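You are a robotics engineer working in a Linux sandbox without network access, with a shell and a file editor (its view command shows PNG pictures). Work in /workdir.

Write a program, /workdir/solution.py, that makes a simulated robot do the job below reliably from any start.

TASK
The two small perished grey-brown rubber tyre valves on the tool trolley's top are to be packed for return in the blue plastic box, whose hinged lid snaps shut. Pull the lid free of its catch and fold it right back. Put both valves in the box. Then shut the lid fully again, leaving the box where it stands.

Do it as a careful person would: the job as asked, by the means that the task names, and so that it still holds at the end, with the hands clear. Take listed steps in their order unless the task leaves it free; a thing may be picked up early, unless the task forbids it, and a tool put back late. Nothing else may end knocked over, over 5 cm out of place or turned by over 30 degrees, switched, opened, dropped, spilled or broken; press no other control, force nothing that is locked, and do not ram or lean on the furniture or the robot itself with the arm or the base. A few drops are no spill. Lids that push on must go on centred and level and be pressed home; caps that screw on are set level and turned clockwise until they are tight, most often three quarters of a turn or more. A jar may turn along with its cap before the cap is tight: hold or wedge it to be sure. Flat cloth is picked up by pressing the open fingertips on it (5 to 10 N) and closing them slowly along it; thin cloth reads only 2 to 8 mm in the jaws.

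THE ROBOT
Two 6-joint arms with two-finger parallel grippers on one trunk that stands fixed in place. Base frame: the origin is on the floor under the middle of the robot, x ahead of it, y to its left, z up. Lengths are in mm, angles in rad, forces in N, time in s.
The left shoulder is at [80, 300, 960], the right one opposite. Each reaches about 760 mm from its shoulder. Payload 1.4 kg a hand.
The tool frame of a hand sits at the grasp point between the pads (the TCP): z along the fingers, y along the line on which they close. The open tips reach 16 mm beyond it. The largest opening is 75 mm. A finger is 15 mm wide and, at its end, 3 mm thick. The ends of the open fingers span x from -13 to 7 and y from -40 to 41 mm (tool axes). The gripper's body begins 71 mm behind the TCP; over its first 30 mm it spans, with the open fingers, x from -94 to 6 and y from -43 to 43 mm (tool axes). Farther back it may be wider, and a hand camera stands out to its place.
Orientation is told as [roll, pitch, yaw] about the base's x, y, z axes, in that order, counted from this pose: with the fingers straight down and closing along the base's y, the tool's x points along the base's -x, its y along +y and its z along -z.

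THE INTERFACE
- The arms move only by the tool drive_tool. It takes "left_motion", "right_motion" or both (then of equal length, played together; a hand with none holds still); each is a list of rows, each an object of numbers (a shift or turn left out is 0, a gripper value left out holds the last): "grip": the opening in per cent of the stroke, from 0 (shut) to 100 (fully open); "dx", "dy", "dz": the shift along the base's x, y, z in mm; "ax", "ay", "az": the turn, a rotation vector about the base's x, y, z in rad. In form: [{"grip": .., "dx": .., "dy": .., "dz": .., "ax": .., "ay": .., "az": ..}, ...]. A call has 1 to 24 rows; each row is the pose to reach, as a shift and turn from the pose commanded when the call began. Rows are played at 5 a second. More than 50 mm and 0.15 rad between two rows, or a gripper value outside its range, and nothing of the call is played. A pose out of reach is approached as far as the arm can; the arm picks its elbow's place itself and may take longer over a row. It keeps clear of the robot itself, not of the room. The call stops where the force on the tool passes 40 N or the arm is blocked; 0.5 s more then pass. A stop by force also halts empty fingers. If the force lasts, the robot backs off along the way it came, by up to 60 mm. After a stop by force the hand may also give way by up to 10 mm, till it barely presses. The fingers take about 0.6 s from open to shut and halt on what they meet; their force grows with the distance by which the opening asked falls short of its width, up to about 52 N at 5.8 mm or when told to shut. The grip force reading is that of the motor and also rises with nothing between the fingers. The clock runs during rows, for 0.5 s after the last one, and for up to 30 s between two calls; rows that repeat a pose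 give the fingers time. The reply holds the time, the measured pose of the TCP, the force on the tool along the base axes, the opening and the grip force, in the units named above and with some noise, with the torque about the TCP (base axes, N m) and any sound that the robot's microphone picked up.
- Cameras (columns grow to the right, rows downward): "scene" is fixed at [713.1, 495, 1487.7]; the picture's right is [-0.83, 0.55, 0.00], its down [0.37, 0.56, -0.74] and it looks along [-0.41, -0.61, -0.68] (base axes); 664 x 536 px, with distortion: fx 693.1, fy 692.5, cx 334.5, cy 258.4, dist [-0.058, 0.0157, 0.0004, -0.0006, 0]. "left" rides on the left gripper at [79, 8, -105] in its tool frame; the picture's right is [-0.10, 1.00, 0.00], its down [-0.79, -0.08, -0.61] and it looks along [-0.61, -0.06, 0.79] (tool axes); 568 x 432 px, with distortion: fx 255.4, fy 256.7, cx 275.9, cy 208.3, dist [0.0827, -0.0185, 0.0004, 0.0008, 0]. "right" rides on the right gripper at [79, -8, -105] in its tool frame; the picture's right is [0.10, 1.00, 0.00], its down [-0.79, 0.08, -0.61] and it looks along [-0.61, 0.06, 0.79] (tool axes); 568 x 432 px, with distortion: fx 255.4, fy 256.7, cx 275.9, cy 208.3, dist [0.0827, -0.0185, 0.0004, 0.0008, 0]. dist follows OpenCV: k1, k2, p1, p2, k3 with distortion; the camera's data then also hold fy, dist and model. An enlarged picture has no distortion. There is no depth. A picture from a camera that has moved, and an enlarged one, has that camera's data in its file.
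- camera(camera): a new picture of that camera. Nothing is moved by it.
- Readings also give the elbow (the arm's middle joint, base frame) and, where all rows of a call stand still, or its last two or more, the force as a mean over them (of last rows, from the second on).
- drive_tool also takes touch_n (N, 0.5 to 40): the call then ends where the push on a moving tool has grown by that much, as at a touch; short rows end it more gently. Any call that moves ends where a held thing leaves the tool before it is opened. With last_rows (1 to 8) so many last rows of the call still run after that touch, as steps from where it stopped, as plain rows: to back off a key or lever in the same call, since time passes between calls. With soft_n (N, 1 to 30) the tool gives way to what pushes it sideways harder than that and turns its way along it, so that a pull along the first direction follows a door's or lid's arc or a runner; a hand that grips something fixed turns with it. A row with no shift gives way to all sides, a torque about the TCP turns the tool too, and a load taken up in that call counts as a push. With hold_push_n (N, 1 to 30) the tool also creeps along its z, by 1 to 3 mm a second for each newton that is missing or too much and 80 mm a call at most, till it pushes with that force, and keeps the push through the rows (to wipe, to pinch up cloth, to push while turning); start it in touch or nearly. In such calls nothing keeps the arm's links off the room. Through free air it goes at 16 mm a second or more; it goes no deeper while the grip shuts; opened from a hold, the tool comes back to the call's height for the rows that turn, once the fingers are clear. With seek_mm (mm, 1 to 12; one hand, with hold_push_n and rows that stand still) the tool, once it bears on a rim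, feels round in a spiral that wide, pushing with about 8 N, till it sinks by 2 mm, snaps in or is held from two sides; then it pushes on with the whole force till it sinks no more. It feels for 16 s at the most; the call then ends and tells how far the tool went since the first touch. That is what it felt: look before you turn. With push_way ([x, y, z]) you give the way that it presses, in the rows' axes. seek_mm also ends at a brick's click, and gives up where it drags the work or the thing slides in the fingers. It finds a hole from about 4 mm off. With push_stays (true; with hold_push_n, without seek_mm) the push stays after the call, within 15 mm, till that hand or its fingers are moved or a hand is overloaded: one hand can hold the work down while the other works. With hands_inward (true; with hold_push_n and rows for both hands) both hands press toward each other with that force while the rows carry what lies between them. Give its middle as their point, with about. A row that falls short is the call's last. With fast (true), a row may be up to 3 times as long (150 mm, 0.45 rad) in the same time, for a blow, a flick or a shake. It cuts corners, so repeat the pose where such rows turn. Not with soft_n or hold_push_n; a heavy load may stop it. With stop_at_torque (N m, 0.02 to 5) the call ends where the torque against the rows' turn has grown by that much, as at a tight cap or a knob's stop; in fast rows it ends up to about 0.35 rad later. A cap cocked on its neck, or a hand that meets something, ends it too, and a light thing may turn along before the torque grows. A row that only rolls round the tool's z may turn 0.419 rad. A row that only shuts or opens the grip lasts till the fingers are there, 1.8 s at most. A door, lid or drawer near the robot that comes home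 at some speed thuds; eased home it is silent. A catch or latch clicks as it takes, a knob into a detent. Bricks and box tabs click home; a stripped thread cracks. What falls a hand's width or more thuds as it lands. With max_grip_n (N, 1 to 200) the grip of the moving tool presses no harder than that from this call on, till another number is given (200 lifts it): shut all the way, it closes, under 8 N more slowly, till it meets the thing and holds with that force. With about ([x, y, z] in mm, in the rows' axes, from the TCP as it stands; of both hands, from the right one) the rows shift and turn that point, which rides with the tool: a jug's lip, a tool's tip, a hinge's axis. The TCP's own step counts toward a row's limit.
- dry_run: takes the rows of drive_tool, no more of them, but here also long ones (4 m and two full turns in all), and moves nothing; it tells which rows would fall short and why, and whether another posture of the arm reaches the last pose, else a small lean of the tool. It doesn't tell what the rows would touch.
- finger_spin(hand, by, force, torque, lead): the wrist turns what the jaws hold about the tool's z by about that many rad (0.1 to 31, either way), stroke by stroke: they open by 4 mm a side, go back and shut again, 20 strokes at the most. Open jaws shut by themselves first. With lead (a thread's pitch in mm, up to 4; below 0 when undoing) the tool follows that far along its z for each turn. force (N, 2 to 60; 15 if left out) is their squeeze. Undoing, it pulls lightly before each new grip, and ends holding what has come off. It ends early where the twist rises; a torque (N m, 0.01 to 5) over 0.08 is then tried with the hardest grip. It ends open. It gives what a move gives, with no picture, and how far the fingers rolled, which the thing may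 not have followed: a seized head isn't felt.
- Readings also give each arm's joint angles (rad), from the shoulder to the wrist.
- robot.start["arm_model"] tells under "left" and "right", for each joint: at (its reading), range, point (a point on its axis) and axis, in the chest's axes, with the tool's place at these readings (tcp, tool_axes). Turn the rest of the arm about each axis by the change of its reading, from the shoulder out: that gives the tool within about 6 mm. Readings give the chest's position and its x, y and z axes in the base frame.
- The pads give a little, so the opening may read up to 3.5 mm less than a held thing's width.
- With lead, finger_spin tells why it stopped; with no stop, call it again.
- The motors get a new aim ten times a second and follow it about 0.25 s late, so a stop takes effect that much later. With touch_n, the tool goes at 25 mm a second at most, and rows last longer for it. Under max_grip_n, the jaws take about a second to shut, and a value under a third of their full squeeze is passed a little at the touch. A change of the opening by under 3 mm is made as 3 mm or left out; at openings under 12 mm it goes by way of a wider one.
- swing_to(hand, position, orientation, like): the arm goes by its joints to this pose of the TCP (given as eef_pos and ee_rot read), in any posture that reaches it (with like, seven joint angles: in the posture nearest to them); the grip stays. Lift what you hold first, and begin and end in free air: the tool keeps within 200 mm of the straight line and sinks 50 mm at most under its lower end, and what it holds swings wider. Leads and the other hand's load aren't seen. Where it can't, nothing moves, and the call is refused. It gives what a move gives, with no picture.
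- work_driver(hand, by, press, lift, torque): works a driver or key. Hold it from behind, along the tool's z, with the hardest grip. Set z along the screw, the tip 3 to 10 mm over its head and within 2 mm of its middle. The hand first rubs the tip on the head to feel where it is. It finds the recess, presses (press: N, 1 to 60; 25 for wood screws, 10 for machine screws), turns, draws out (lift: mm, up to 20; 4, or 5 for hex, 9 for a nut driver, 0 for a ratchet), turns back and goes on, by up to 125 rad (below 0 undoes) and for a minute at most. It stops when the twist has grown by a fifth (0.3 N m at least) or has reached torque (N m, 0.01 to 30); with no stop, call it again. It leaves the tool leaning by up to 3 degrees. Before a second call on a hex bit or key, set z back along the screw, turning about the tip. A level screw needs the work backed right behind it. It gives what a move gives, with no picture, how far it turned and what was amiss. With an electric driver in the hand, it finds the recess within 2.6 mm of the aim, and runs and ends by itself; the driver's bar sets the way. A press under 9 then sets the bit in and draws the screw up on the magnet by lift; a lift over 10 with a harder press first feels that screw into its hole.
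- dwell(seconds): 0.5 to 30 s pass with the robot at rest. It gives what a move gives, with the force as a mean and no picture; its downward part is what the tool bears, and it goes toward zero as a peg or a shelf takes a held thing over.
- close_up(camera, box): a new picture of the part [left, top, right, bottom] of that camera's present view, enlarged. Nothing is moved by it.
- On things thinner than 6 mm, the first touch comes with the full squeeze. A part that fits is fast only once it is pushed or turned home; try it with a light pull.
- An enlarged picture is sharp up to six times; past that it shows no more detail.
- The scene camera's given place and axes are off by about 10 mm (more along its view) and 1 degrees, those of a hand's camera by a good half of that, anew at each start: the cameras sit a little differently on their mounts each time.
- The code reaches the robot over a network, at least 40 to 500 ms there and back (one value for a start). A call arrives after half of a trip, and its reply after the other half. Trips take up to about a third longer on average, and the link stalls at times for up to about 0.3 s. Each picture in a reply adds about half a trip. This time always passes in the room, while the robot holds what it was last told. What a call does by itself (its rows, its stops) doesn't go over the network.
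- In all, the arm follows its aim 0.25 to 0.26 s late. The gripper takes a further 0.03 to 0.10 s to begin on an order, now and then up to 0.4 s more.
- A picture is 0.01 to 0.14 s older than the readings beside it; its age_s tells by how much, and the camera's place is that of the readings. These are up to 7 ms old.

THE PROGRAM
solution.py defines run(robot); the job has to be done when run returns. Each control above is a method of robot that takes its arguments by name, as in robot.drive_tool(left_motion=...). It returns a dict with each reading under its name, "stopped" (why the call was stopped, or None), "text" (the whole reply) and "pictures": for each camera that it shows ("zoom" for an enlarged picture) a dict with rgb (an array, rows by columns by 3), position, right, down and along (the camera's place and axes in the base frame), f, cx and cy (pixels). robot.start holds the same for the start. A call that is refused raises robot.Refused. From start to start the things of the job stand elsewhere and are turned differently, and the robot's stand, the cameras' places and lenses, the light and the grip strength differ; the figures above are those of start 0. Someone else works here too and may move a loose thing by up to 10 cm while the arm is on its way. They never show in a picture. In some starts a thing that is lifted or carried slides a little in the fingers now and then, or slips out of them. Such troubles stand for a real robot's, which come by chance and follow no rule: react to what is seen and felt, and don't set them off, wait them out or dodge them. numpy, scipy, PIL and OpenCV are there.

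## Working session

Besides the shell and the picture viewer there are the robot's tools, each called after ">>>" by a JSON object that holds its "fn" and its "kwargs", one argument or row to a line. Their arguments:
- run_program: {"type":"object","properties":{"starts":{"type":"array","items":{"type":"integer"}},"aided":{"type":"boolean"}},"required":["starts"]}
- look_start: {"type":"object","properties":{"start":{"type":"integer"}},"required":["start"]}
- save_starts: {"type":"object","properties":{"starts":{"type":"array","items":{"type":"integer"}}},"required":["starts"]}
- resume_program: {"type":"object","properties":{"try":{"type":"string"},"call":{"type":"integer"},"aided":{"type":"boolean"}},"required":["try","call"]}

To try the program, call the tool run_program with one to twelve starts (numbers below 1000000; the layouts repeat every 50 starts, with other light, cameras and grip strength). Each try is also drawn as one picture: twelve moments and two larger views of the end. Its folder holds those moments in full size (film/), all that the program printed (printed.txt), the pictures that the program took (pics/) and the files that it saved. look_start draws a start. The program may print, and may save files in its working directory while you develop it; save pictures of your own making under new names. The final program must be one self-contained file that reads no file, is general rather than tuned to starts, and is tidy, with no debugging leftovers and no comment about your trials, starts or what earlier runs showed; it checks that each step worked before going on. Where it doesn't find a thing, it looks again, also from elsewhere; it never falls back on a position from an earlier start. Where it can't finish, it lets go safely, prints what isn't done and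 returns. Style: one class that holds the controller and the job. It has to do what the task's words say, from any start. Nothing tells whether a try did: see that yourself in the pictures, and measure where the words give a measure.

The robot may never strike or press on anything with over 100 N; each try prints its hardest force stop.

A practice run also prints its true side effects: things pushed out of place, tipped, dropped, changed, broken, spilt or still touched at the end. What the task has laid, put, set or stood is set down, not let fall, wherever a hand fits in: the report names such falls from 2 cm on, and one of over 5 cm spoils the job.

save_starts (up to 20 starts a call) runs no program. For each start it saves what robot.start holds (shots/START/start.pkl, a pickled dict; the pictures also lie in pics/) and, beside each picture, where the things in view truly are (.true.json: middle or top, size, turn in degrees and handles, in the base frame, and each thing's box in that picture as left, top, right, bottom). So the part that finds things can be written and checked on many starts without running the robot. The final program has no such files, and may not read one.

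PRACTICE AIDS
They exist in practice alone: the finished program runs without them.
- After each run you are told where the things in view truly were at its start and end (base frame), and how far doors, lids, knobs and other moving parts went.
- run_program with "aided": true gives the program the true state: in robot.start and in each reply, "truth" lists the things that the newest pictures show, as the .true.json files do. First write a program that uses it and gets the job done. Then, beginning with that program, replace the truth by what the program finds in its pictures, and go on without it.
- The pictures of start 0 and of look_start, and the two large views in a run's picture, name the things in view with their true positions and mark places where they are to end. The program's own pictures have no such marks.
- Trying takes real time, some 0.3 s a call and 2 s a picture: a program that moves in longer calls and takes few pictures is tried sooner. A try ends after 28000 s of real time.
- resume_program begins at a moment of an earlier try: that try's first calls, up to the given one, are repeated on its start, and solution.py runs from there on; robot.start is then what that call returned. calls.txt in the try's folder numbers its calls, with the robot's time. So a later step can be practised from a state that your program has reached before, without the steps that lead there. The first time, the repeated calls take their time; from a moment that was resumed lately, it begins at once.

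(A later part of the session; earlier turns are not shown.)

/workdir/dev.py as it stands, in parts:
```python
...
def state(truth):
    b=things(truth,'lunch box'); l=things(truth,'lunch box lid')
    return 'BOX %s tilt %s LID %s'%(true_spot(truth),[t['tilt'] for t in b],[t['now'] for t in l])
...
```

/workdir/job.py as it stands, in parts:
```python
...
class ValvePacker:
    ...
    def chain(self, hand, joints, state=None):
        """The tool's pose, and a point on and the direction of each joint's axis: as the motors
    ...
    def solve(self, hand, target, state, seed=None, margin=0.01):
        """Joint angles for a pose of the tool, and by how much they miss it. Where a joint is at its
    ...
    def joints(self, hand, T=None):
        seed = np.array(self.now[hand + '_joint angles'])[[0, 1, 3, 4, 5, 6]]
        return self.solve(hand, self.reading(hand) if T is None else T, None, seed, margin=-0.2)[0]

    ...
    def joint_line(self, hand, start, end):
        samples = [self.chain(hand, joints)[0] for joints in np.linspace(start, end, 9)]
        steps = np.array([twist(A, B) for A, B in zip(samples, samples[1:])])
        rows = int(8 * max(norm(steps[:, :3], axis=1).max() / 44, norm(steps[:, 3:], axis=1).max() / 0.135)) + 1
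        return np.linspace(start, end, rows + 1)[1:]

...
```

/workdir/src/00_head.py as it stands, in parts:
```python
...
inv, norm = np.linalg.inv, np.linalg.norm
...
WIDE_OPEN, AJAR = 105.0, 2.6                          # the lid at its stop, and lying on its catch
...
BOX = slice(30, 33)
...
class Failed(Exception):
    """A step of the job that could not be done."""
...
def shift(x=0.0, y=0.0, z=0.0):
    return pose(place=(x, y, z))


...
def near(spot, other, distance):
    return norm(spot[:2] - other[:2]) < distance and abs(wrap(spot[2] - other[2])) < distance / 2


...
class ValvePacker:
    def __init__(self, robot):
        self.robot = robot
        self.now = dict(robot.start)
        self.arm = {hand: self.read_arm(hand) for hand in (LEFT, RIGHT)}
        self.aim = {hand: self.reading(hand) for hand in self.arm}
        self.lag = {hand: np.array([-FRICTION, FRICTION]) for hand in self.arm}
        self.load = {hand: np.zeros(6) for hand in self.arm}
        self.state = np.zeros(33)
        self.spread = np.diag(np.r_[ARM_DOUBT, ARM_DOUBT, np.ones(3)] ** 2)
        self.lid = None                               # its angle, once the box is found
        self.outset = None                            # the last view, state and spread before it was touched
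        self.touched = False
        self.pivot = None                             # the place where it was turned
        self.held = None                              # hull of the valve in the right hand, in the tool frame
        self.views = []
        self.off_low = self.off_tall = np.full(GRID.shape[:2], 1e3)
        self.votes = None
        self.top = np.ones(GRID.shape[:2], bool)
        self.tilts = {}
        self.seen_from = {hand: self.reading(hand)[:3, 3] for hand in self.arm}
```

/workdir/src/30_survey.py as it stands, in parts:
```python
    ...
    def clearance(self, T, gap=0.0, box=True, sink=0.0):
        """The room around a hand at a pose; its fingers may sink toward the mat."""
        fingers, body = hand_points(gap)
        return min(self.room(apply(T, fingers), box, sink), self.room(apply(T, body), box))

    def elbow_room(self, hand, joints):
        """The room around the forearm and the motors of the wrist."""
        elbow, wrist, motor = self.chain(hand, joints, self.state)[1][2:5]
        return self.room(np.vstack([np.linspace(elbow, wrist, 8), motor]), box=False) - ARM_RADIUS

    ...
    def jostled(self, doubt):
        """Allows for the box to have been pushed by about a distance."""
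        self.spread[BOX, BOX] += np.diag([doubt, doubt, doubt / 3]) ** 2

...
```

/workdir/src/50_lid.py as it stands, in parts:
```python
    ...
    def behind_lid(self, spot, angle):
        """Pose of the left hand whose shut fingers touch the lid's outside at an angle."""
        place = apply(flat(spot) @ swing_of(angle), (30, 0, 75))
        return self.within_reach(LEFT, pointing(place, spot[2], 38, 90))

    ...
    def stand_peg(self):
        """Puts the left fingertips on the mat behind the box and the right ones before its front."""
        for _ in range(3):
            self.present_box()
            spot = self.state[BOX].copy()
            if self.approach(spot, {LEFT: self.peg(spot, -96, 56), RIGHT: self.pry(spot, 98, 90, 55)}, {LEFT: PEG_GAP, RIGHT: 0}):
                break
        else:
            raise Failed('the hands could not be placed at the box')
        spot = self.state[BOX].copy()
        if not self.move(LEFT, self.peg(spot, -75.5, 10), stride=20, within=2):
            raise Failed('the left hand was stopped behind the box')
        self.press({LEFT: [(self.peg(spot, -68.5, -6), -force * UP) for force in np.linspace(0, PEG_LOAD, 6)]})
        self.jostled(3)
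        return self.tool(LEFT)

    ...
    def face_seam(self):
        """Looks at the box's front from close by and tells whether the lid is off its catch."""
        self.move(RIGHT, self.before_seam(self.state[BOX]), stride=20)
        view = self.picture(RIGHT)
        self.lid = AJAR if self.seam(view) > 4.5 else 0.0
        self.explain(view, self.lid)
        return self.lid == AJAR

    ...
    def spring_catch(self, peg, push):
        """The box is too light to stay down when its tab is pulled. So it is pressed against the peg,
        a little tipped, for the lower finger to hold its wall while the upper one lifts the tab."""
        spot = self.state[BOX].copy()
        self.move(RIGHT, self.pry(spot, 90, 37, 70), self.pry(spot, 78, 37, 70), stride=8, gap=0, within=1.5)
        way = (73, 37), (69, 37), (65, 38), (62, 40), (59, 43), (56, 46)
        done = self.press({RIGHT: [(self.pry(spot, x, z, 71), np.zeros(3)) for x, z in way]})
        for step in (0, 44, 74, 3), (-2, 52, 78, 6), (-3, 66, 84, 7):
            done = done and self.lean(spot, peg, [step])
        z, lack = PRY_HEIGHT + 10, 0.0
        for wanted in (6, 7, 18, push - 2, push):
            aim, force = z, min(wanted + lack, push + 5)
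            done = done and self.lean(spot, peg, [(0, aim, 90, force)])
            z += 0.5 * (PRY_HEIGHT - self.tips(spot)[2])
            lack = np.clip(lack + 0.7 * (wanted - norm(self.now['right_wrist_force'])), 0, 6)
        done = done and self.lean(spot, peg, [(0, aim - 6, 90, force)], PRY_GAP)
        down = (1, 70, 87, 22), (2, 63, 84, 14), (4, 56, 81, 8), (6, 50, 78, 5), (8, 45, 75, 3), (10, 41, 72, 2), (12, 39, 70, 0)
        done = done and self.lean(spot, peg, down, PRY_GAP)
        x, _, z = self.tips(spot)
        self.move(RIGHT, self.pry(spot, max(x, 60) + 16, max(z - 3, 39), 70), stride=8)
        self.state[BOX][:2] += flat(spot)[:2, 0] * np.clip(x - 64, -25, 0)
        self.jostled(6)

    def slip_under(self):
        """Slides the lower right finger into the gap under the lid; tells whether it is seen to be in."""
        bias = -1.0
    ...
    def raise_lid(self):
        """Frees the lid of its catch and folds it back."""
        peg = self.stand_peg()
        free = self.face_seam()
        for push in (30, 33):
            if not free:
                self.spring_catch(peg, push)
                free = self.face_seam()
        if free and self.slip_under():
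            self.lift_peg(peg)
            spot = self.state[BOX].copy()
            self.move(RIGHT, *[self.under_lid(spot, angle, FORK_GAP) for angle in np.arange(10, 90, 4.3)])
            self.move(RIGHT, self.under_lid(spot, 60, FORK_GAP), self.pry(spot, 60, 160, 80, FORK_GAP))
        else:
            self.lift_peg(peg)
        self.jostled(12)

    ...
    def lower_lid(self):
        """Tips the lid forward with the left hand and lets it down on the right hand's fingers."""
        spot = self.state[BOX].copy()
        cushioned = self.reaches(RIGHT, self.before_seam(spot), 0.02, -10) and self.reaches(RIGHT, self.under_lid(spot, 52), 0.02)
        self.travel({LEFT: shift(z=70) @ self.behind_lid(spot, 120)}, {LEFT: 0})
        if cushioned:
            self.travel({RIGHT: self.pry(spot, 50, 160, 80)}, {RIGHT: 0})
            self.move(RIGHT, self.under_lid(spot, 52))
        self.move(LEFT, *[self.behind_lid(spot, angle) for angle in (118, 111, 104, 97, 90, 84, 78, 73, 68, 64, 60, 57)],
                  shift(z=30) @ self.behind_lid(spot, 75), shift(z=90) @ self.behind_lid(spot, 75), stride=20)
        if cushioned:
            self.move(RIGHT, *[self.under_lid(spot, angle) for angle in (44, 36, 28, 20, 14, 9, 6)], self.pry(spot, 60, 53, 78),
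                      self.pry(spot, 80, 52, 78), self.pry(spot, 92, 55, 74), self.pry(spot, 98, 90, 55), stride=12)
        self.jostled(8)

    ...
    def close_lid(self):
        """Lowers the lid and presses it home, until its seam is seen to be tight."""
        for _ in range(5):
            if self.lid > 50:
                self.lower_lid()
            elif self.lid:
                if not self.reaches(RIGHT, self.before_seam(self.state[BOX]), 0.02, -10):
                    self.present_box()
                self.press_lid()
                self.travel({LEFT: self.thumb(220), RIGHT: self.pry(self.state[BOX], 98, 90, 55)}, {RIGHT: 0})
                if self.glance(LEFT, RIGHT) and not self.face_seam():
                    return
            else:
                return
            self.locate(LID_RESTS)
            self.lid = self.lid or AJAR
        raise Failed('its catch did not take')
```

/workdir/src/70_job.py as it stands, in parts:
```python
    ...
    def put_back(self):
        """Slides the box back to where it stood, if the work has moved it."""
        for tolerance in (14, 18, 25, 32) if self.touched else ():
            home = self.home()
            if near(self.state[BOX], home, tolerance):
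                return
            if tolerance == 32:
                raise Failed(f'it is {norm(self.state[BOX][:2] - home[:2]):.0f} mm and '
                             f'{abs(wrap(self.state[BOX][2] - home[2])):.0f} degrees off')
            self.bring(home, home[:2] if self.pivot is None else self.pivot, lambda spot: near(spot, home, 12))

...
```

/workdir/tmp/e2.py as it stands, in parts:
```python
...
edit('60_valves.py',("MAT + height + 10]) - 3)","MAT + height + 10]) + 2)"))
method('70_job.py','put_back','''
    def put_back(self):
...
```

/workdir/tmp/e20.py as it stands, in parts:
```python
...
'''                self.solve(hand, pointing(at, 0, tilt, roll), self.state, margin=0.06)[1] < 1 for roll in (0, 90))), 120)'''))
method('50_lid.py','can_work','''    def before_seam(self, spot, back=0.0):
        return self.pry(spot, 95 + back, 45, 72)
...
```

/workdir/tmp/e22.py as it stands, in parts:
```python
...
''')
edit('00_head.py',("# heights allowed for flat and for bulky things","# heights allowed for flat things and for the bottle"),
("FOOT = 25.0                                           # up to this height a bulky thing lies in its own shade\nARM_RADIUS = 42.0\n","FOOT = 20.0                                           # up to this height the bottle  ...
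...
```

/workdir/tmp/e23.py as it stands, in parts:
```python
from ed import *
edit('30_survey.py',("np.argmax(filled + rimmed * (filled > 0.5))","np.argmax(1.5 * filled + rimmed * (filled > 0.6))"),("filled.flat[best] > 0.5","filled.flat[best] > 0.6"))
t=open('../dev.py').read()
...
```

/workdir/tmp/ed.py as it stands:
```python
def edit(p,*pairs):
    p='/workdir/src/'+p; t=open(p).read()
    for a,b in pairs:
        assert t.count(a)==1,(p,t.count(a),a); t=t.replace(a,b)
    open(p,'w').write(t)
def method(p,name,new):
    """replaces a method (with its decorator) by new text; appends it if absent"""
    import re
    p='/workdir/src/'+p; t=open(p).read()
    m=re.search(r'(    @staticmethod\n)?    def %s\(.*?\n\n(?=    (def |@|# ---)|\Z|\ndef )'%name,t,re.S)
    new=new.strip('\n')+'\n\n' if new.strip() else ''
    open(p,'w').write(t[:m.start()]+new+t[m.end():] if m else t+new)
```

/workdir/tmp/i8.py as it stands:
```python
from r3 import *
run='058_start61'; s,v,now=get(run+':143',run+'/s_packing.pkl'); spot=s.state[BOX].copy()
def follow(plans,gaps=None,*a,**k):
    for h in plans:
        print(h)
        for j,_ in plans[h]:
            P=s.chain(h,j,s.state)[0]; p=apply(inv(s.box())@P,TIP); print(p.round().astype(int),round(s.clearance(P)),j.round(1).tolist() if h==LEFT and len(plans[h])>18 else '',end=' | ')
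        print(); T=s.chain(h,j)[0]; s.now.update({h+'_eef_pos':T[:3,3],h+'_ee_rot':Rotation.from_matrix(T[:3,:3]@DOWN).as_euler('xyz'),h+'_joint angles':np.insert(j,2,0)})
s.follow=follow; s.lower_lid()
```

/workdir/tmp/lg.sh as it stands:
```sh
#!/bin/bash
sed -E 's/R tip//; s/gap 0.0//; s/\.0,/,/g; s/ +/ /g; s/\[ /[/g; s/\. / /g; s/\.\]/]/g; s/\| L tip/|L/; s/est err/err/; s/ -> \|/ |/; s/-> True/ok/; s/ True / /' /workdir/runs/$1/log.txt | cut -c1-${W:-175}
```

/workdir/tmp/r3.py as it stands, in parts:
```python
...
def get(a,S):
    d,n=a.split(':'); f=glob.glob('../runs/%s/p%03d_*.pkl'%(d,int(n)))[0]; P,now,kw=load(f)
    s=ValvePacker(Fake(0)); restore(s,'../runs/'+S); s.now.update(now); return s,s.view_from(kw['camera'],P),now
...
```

```bash
cd /workdir/tmp && ./lg.sh 058_start61 | grep " lean " | cut -c1-170 | sed -n '4,22p'; ./lg.sh 058_start55 | grep " lean " | cut -c1-170 | sed -n '7,10p'
```

```text
60 lean [0, 83, 90, 6.0] [50.3 -0.9 75.6] th 89 F [6.5 -3.2 2.5] |L [-70.8 -2.3 1.1] F [-4.4 1.1 23.5] BOX [551 141 -113] tilt [15] LID [0.0]
61 lean [0, 82, 90, 7.0] [50.2 -1.1 73.9] th 89 F [8.6 -3.9 3.6] |L [-70.8 -2.3 1.1] F [-4.9 3.7 23.2] BOX [551 141 -113] tilt [14] LID [-0.0]
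62 lean [0, 81, 90, 18.0] [48 -1.4 73.4] th 89 F [14.4 -0.1 2.5] |L [-68.6 -2.6 1.4] F [-10.2 4 23.1] BOX [552 141 -112] tilt [14] LID [0.1]
63 lean [0, 81, 90, 30.0] [42.1 0.4 78.5] th 89 F [25.6 -0.4 7.9] |L [-66.3 -2 1.6] F [-14.6 -0.2 23.1] BOX [555 142 -111] tilt [16] LID [0.1]
64 lean [0, 78, 90, 33.0] False [46.4 2.8 80 ] th 90 F [2.5 1.7 -0.5] |L [-71.6 6 9.6] F [1.3 -4.6 0.7] BOX [554 142 -111] tilt [17] LID [0.0]
73 lean [0, 44, 74, 3] [54.6 -1 45.6] th 73 F [2.8 -0.4 1.8] |L [-69.6 -14.5 -5.4] F [-3 -0.5 27.9] BOX [553 142 -111] tilt [4] LID [-0.0]
74 lean [-2, 52, 78, 6] [51.4 -0.9 49.3] th 77 F [7.4 -0.3 2.2] |L [-70.9 -12.1 -1 ] F [-5.9 0.7 26.6] BOX [555 144 -112] tilt [6] LID [-0.0]
75 lean [-3, 66, 84, 7] [50.2 -0.8 51.3] th 81 F [11.5 -3.1 2.2] |L [-70.6 -12 -0.9] F [-5.7 -0.2 26.7] BOX [555 144 -112] tilt [6] LID [-0.0]
76 lean [0, 83, 90, 6.0] [47 -0.5 72.7] th 88 F [5.7 -1.2 3.2] |L [-70.9 -12.1 -0.9] F [-5.9 -0.1 26.5] BOX [554 142 -112] tilt [16] LID [-0.0]
77 lean [0, 83, 90, 7.0] [47.1 -0.7 69.7] th 88 F [11.2 -2.6 3.4] |L [-70.7 -12.6 -2.1] F [-5.3 -2.3 25.8] BOX [554 142 -112] tilt [14] LID [-0.0]
78 lean [0, 85, 90, 18.0] [45.6 -1.3 70.1] th 88 F [17 0.8 1.1] |L [-68.7 -12.1 -1 ] F [-14.2 3 26.5] BOX [555 142 -111] tilt [14] LID [-0.0]
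79 lean [0, 86, 90, 32.0] [43 -1.5 68 ] th 87 F [27.7 1.7 2.4] |L [-65.1 -12.4 -1 ] F [-19.3 3.4 25.8] BOX [556 143 -110] tilt [13] LID [-0.0]
80 lean [0, 89, 90, 36.0] [39.9 0 75.7] th 88 F [31.5 1.9 2.6] |L [-64.8 -12.4 -1.4] F [-20.1 3.5 25.2] BOX [558 143 -110] tilt [17] LID [-0.0]
81 lean [0, 83, 90, 36.0] False [45.5 0.8 72.6] th 88 gap 24.0 F [1.1 1.5 -1 ] |L [-74.9 -2.2 8.8] F [-0.6 -4 4.3] BOX [556 144 -110] tilt [3] LID [15.2]
65 lean [0, 86, 90, 30.0] [46.4 -1.4 66.4] th 87 F [25.6 -1 3.5] |L [-63 -7.3 -2.1] F [-13.3 2.4 21 ] BOX [557 134 -114] tilt [10] LID [0.1]
66 lean [0, 89, 90, 33.0] [45.6 -1.5 66.8] th 87 F [27 0.5 1.1] |L [-61.8 -7 -1.9] F [-16.6 4.3 21.6] BOX [557 135 -114] tilt [10] LID [0.1]
67 lean [0, 83, 90, 33.0] [41 -0.8 74.4] th 88 gap 23.8 F [30.2 -0.6 4.4] |L [-66.1 -8.4 -2.1] F [-15.7 1.1 21.3] BOX [559 139 -113] tilt [7] LID [10.3]
68 lean [12, 39, 70, 0] [53.5 -1.7 32.2] th 69 gap 24.1 F [-0.5 -0.1 -3.5] |L [-79.6 -13.7 -4.2] F [-2 -0.9 23.7] BOX [556 144 -114] tilt [0] LID [2.6]
```

```bash
cd /workdir/tmp && cat > e24.py <<'E'
from ed import *
method('30_survey.py','travel','''    def route_lack(self, hand, route, gap):
        """By how much a route of joint angles lacks room, of which it needs more the farther it is from its ends."""
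        poses = np.array([self.chain(hand, joints, self.state)[0] for joints in route])
        room = np.array([min(self.clearance(T, gap), self.elbow_room(hand, joints)) for T, joints in zip(poses, route)])
        wanted = [room[end] + 0.4 * norm(poses[:, :3, 3] - poses[end, :3, 3], axis=1) for end in (0, -1)]
        return max((np.min(wanted, axis=0).clip(max=40) - room).max() - 4, 0)

    def travel(self, targets, gaps=None):
        """Moves by the joints, with the arm raised on the way as far as the things require."""
        plans = {}
        for hand, T in targets.items():
            start, (end, _) = self.joints(hand), self.solve(hand, T, self.state, margin=0.03)
            gap, routes = max(self.gap(hand), (gaps or {}).get(hand, 0)), []
            for lift in (0, 0.12, 0.25, 0.4):
                up = np.array([0, -lift, 0, 0, 0, 0])
                corners = [start, start + up, end + up, end] if lift else [start, end]
                route = np.vstack([self.joint_line(hand, a, b) for a, b in zip(corners, corners[1:])])
                routes.append((round(self.route_lack(hand, [start, *route], gap) / 3), lift, route))
                if routes[-1][0] == 0:
                    break
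            plans[hand] = [(joints, np.zeros(6)) for joints in min(routes, key=lambda option: option[:2])[2]]
        return self.follow(plans, gaps, rest=1)
''')
edit('50_lid.py',("shift(z=70) @ self.behind_lid(spot, 120)","shift(z=110) @ self.behind_lid(spot, 122)"),
('''        for push in (30, 33):
            if not free:
                self.spring_catch(peg, push)
                free = self.face_seam()
''','''        for _ in range(3):
            if not free:
                self.push = np.clip(self.push + (3 if self.spring_catch(peg, self.push) else -1.5), 26, 34)
                free = self.face_seam()
'''),
('''for the lower finger to hold its wall while the upper one lifts the tab."""''','''for the lower finger to hold its wall while the upper one lifts the tab.
        Tells whether this went through without a stop."""'''),
('''        self.jostled(6)

''','''        self.jostled(6)
        return done

'''),
("raise Failed('its catch did not take')","raise Failed('it is not seen to be on its catch')"))
edit('00_head.py',("        self.held = None  ","        self.push = 29.0                              # against the box while its catch is sprung\n        self.held = None  "))
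edit('70_job.py',('''        for tolerance in (14, 18, 25, 32) if self.touched else ():
            home = self.home()
            if near(self.state[BOX], home, tolerance):
                return
            if tolerance == 32:
''','''        for tolerance in (14, 18, 25, 32) if self.touched else ():
            home = self.home()
            if near(self.state[BOX], home, tolerance):
                return
            if tolerance == 32 or self.lid > AJAR:
'''))
E
python e24.py && (cd ..; python build.py) && python i8.py | head -2 | cut -c1-600; cat > sum.sh <<'E'
#!/bin/bash
# short account of the runs of a batch
for d in /workdir/runs/$1_*; do b=$(basename $d); echo "--- $b"; ./lg.sh $b | grep -v " lean " | grep -E "!!|Not done|slide|spring|slip_under|raise_lid|tip_lid|lower_lid|press_lid|pick_valve|packed_v|work_spot|Error|^end" | grep -v "heard: click" | sed -E 's/ sd \[[^]]*\]//; s/ tilt \[0\]//; s/ t[0-9]+\]/]/; s/ V \[\[.*//; s/\| err [^|]*\|//; s/, .\.\x27//' | cut -c1-${C:-110}; done
E
chmod +x sum.sh
```

```text
left
[  14 -124  263] 132  | [  14 -129  285] 138  | [  -2 -102  283] 119  | [-23 -76 281] 98  | [-48 -53 281] 79  | [-78 -33 281] 86  | [-111  -17  283] 96  | [-148   -5  285] 107  | [-150   -1  254] 78  | [-151    1  224] 49  | 
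```

>>> {"fn": "run_program", "kwargs": {
  "starts": [61,77,79,74,66,60],
  "aided": true
}}

```text
start 61: the program ran to its end; ended at 320 s after 168 calls; force stops 0; side effects: none; picture: runs/059_start61/film.png
truly, at the start (base frame, mm): lunch box lid middle [610.0, 169.0, 837.0], turned to -0.0 degrees (shut 0.0, open 105.0); perished snap-in valve middle [573.0, -100.0, 779.0], turned -133.0 degrees; perished snap-in valve middle [573.0, -149.0, 779.0], turned -172.0 degrees; leak finder bottle middle [570.0, -245.0, 865.0], turned -110.0 degrees; lunch box middle [610.0, 172.0, 791.0], turned -8.0 degrees; sockets drawer middle [538.0, 45.0, 676.0], slid to 0.0 (shut 0.0, open 349.0); paste brush middle [693.0, -73.0, 778.0], turned -98.0 degrees; spanners drawer middle [538.0, 45.0, 601.0], slid to 0.0 (shut 0.0, open 349.0)
truly, at the end (base frame, mm): lunch box lid middle [602.0, 175.0, 837.0], turned to -0.0 degrees (shut 0.0, open 105.0); leak finder bottle middle [570.0, -245.0, 865.0], turned -110.0 degrees; lunch box middle [603.0, 177.0, 791.0], turned -7.0 degrees
truly, parts that move: lunch box lid turns from 0 (shut) to 105 (open) degrees: -0 at the start, -0 to 105 on the way, -0 at the end; sockets drawer slides from 0 (shut) to 349 (open) mm: 0 at the start, 0 to 0 on the way, 0 at the end; spanners drawer slides from 0 (shut) to 349 (open) mm: 0 at the start, 0 to 0 on the way, 0 at the end; valves drawer slides from 0 (shut) to 349 (open) mm: 0 at the start, 0 to 0 on the way, 0 at the end; green air seal drawer slides from 0 (shut) to 120 (open) mm: -0 at the start, -0 to -0 on the way, -0 at the end; purple hub ring drawer slides from 0 (shut) to 120 (open) mm: 0 at the start, 0 to 0 on the way, 0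 at the end; air tools drawer slides from 0 (shut) to 349 (open) mm: 0 at the start, 0 to 0 on the way, 0 at the end
end 168 BOX [603. 177. -97.] tilt [0] LID [-0.0]

start 77: the program ran to its end; ended at 111 s after 57 calls; force stops 0; side effects: lunch box was pushed out of place; picture: runs/059_start77/film.png
truly, at the start (base frame, mm): lunch box lid middle [605.0, 145.0, 837.0], turned to -0.0 degrees (shut 0.0, open 105.0); perished snap-in valve middle [573.0, -150.0, 779.0], turned -133.0 degrees; perished snap-in valve middle [573.0, -199.0, 779.0], turned -172.0 degrees; leak finder bottle middle [570.0, -295.0, 865.0], turned -110.0 degrees; lunch box middle [608.0, 145.0, 791.0], turned -91.0 degrees; paste brush middle [693.0, -123.0, 778.0], turned -98.0 degrees; sockets drawer middle [538.0, -5.0, 676.0], slid to 0.0 (shut 0.0, open 349.0); spanners drawer middle [538.0, -5.0, 601.0], slid to 0.0 (shut 0.0, open 349.0)
truly, at the end (base frame, mm): lunch box lid middle [654.0, 200.0, 837.0], turned to -0.0 degrees (shut 0.0, open 105.0); perished snap-in valve middle [573.0, -150.0, 779.0], turned -133.0 degrees; perished snap-in valve middle [573.0, -199.0, 779.0], turned -172.0 degrees; leak finder bottle middle [570.0, -295.0, 865.0], turned -110.0 degrees
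truly, parts that move: lunch box lid turns from 0 (shut) to 105 (open) degrees: -0 at the start, -0 to -0 on the way, -0 at the end; sockets drawer slides from 0 (shut) to 349 (open) mm: 0 at the start, 0 to 0 on the way, 0 at the end; spanners drawer slides from 0 (shut) to 349 (open) mm: 0 at the start, 0 to 0 on the way, 0 at the end; valves drawer slides from 0 (shut) to 349 (open) mm: 0 at the start, 0 to 0 on the way, 0 at the end; found parts drawer slides from 0 (shut) to 120 (open) mm: 0 at the start, 0 to 0 on the way, 0 at the end; green air seal drawer slides from 0 (shut) to 120 (open) mm: -0 at the start, -0 to -0 on the way, -0 at the end
FAILED opening the lid and packing the valves 44
FAILED leaving the box where it stood 56
end 57 BOX None tilt [] LID [-0.0]

start 79: the program ran to its end; ended at 363 s after 215 calls; force stops 2, the hardest at 40 N; side effects: none; picture: runs/059_start79/film.png
truly, at the start (base frame, mm): lunch box lid middle [625.0, 203.0, 837.0], turned to -0.0 degrees (shut 0.0, open 105.0); perished snap-in valve middle [573.0, -100.0, 779.0], turned -133.0 degrees; perished snap-in valve middle [573.0, -149.0, 779.0], turned -172.0 degrees; leak finder bottle middle [570.0, -245.0, 865.0], turned -110.0 degrees; lunch box middle [623.0, 205.0, 791.0], turned 48.0 degrees; sockets drawer middle [538.0, 45.0, 676.0], slid to 0.0 (shut 0.0, open 349.0); paste brush middle [693.0, -73.0, 778.0], turned -98.0 degrees; spanners drawer middle [538.0, 45.0, 601.0], slid to 0.0 (shut 0.0, open 349.0)
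truly, at the end (base frame, mm): lunch box lid middle [628.0, 210.0, 837.0], turned to -0.0 degrees (shut 0.0, open 105.0); leak finder bottle middle [570.0, -245.0, 865.0], turned -110.0 degrees; lunch box middle [626.0, 212.0, 791.0], turned 49.0 degrees
truly, parts that move: lunch box lid turns from 0 (shut) to 105 (open) degrees: -0 at the start, -0 to 105 on the way, -0 at the end; sockets drawer slides from 0 (shut) to 349 (open) mm: 0 at the start, 0 to 0 on the way, 0 at the end; spanners drawer slides from 0 (shut) to 349 (open) mm: 0 at the start, 0 to 0 on the way, 0 at the end; valves drawer slides from 0 (shut) to 349 (open) mm: 0 at the start, 0 to 0 on the way, 0 at the end; air tools drawer slides from 0 (shut) to 349 (open) mm: 0 at the start, 0 to 0 on the way, 0 at the end; found parts drawer slides from 0 (shut) to 120 (open) mm: 0 at the start, 0 to 0 on the way, 0 at the end
end 215 BOX [626. 212. -41.] tilt [0] LID [-0.0]

start 74: the program ran to its end; ended at 356 s after 164 calls; force stops 0; side effects: none; picture: runs/059_start74/film.png
truly, at the start (base frame, mm): lunch box lid middle [527.0, 232.0, 837.0], turned to -0.0 degrees (shut 0.0, open 105.0); perished snap-in valve middle [473.0, -50.0, 779.0], turned -133.0 degrees; perished snap-in valve middle [473.0, -99.0, 779.0], turned -172.0 degrees; leak finder bottle middle [470.0, -195.0, 865.0], turned -110.0 degrees; lunch box middle [527.0, 235.0, 791.0], turned -10.0 degrees; sockets drawer middle [438.0, 95.0, 676.0], slid to 0.0 (shut 0.0, open 349.0); paste brush middle [593.0, -23.0, 778.0], turned -98.0 degrees; long tyre lever middle [690.0, 95.0, 777.0], turned -88.0 degrees; fire hose door middle [551.0, -584.0, 1152.0], turned to 0.0 degrees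 (shut 0.0, open 70.0)
truly, at the end (base frame, mm): lunch box lid middle [520.0, 236.0, 837.0], turned to -0.0 degrees (shut 0.0, open 105.0); leak finder bottle middle [470.0, -195.0, 865.0], turned -110.0 degrees; lunch box middle [521.0, 238.0, 791.0], turned -11.0 degrees; fire hose door middle [551.0, -584.0, 1152.0], turned to 0.0 degrees (shut 0.0, open 70.0)
truly, parts that move: lunch box lid turns from 0 (shut) to 105 (open) degrees: -0 at the start, -0 to 105 on the way, -0 at the end; sockets drawer slides from 0 (shut) to 349 (open) mm: 0 at the start, 0 to 0 on the way, 0 at the end; fire hose door turns from 0 (shut) to 70 (open) degrees: 0 at the start, 0 to 0 on the way, 0 at the end; small tube patch drawer slides from 0 (shut) to 120 (open) mm: 0 at the start, 0 to 0 on the way, 0 at the end; spanners drawer slides from 0 (shut) to 349 (open) mm: 0 at the start, 0 to 0 on the way, 0 at the end; valves drawer slides from 0 (shut) to 349 (open) mm: 0 at the start, 0 to 0 on the way, 0 at the end; air tools drawer slides from 0 (shut) to 349 (open) mm: 0 at the start, 0 to 0 on the way, 0 at the end; found parts drawer slides from 0 (shut) to 120 (open) mm: 0 at the start, 0 to 0 on the way, 0 at the end
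end 164 BOX [ 521.  238. -101.] tilt [0] LID [-0.0]

start 66: the program ran to its end; ended at 338 s after 180 calls; force stops 0; side effects: none; picture: runs/059_start66/film.png
truly, at the start (base frame, mm): lunch box lid middle [463.0, 110.0, 837.0], turned to -0.0 degrees (shut 0.0, open 105.0); perished snap-in valve middle [473.0, -50.0, 779.0], turned -133.0 degrees; perished snap-in valve middle [473.0, -99.0, 779.0], turned -172.0 degrees; leak finder bottle middle [470.0, -195.0, 865.0], turned -110.0 degrees; lunch box middle [460.0, 110.0, 791.0], turned 95.0 degrees; sockets drawer middle [438.0, 95.0, 676.0], slid to 0.0 (shut 0.0, open 349.0); paste brush middle [593.0, -23.0, 778.0], turned -98.0 degrees; spanners drawer middle [438.0, 95.0, 601.0], slid to 0.0 (shut 0.0, open 349.0); long tyre lever middle [690.0, 95.0, 777.0], turned -88.0 degrees; fire hose door middle [551.0, -584.0, 1152.0], turned to 0.0 degrees (shut 0.0, open 70.0); valves drawer middle [431.0, 95.0, 510.0], slid to 0.0 (shut 0.0, open 349.0)
truly, at the end (base frame, mm): lunch box lid middle [458.0, 113.0, 837.0], turned to -0.0 degrees (shut 0.0, open 105.0); leak finder bottle middle [470.0, -195.0, 865.0], turned -110.0 degrees; lunch box middle [455.0, 113.0, 791.0], turned 98.0 degrees; fire hose nozzle middle [620.0, -415.0, 975.0], turned -90.0 degrees
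truly, parts that move: lunch box lid turns from 0 (shut) to 105 (open) degrees: -0 at the start, -0 to 105 on the way, -0 at the end; sockets drawer slides from 0 (shut) to 349 (open) mm: 0 at the start, 0 to 0 on the way, 0 at the end; spanners drawer slides from 0 (shut) to 349 (open) mm: 0 at the start, 0 to 0 on the way, 0 at the end; fire hose door turns from 0 (shut) to 70 (open) degrees: 0 at the start, 0 to 0 on the way, 0 at the end; valves drawer slides from 0 (shut) to 349 (open) mm: 0 at the start, 0 to 0 on the way, 0 at the end; air tools drawer slides from 0 (shut) to 349 (open) mm: 0 at the start, 0 to 0 on the way, 0 at the end
end 180 BOX [455. 113.   8.] tilt [0] LID [-0.0]

start 60: the program ran to its end; ended at 332 s after 168 calls; force stops 0; side effects: none; picture: runs/059_start60/film.png
truly, at the start (base frame, mm): lunch box lid middle [474.0, 30.0, 837.0], turned to -0.0 degrees (shut 0.0, open 105.0); perished snap-in valve middle [573.0, -150.0, 779.0], turned -133.0 degrees; perished snap-in valve middle [573.0, -199.0, 779.0], turned -172.0 degrees; leak finder bottle middle [570.0, -295.0, 865.0], turned -110.0 degrees; lunch box middle [477.0, 30.0, 791.0], turned -91.0 degrees; paste brush middle [693.0, -123.0, 778.0], turned -98.0 degrees; sockets drawer middle [538.0, -5.0, 676.0], slid to 0.0 (shut 0.0, open 349.0); spanners drawer middle [538.0, -5.0, 601.0], slid to 0.0 (shut 0.0, open 349.0)
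truly, at the end (base frame, mm): lunch box lid middle [489.0, 33.0, 837.0], turned to -0.0 degrees (shut 0.0, open 105.0); leak finder bottle middle [570.0, -295.0, 865.0], turned -110.0 degrees
truly, parts that move: lunch box lid turns from 0 (shut) to 105 (open) degrees: -0 at the start, -0 to 105 on the way, -0 at the end; sockets drawer slides from 0 (shut) to 349 (open) mm: 0 at the start, 0 to 0 on the way, 0 at the end; spanners drawer slides from 0 (shut) to 349 (open) mm: 0 at the start, 0 to 0 on the way, 0 at the end; valves drawer slides from 0 (shut) to 349 (open) mm: 0 at the start, 0 to 0 on the way, 0 at the end; found parts drawer slides from 0 (shut) to 120 (open) mm: 0 at the start, 0 to 0 on the way, 0 at the end; green air seal drawer slides from 0 (shut) to 120 (open) mm: -0 at the start, -0 to -0 on the way, -0 at the end; purple hub ring drawer slides from 0 (shut) to 120 (open) mm: 0 at the start, 0 to 0 on the way, 0 at the end; air tools drawer slides from 0 (shut) to 349 (open) mm: 0 at the start, 0 to 0 on the way, 0 at the end
end 168 BOX None tilt [] LID [-0.0]
```

```bash
cd /workdir/tmp; ./lg.sh 059_start77 | grep -v " lean " | head -150
```

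```text
[34 t61] locate[] | err [-1.1 1 1.3] sd [7 7.1 0.8] | BOX [608 145 179] tilt [0] LID [-0.0]
[34 t61] survey[] | err [-1.1 1 1.3] sd [7 7.1 0.8] | BOX [608 145 179] tilt [0] LID [-0.0]
== the whole job 34 [[570, -295]]
[34 t61] work_spot[] -> [530 150 -108] | err [-1.1 1 1.3] sd [7 7.1 0.8] | BOX [608 145 179] tilt [0] LID [-0.0]
[44 t94] locate[] | err [-4.6 1.5 0.2] sd [10.5 10.7 0.8] | BOX [656 202 -143] tilt [0] LID [-0.0]
[44 t94] slide[(270, 0), '.'] | err [-4.6 1.5 0.2] sd [10.5 10.7 0.8] | BOX [656 202 -143] tilt [0] LID [-0.0]
Not done: opening the lid and packing the valves (the box could not be turned within reach of the hands).
== opening the lid and packing the valves False 44 
== shutting the lid 44 
[47 t98] home[] -> [604.2 145.8 179.9] | err [-4.4 2.3 0.5] sd [10.5 10.7 0.7] | BOX [656 202 -143] tilt [0] LID [-0.0]
[50 t101] home[] -> [604.4 145.7 180 ] | err [-4.4 2.6 0.6] sd [10.5 10.7 0.7] | BOX [656 202 -143] tilt [0] LID [-0.0]
[53 t104] home[] -> [604.3 145.8 180 ] | err [-4.4 2.7 0.6] sd [10.5 10.7 0.7] | BOX [656 202 -143] tilt [0] LID [-0.0]
[56 t107] home[] -> [604.5 146 180 ] | err [-4.5 2.8 0.7] sd [10.5 10.7 0.7] | BOX [656 202 -143] tilt [0] LID [-0.0]
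Not done: leaving the box where it stood (it is 75 mm and 38 degrees off).
== leaving the box where it stood False 56 
end 57 BOX None tilt [] LID [-0.0]
```

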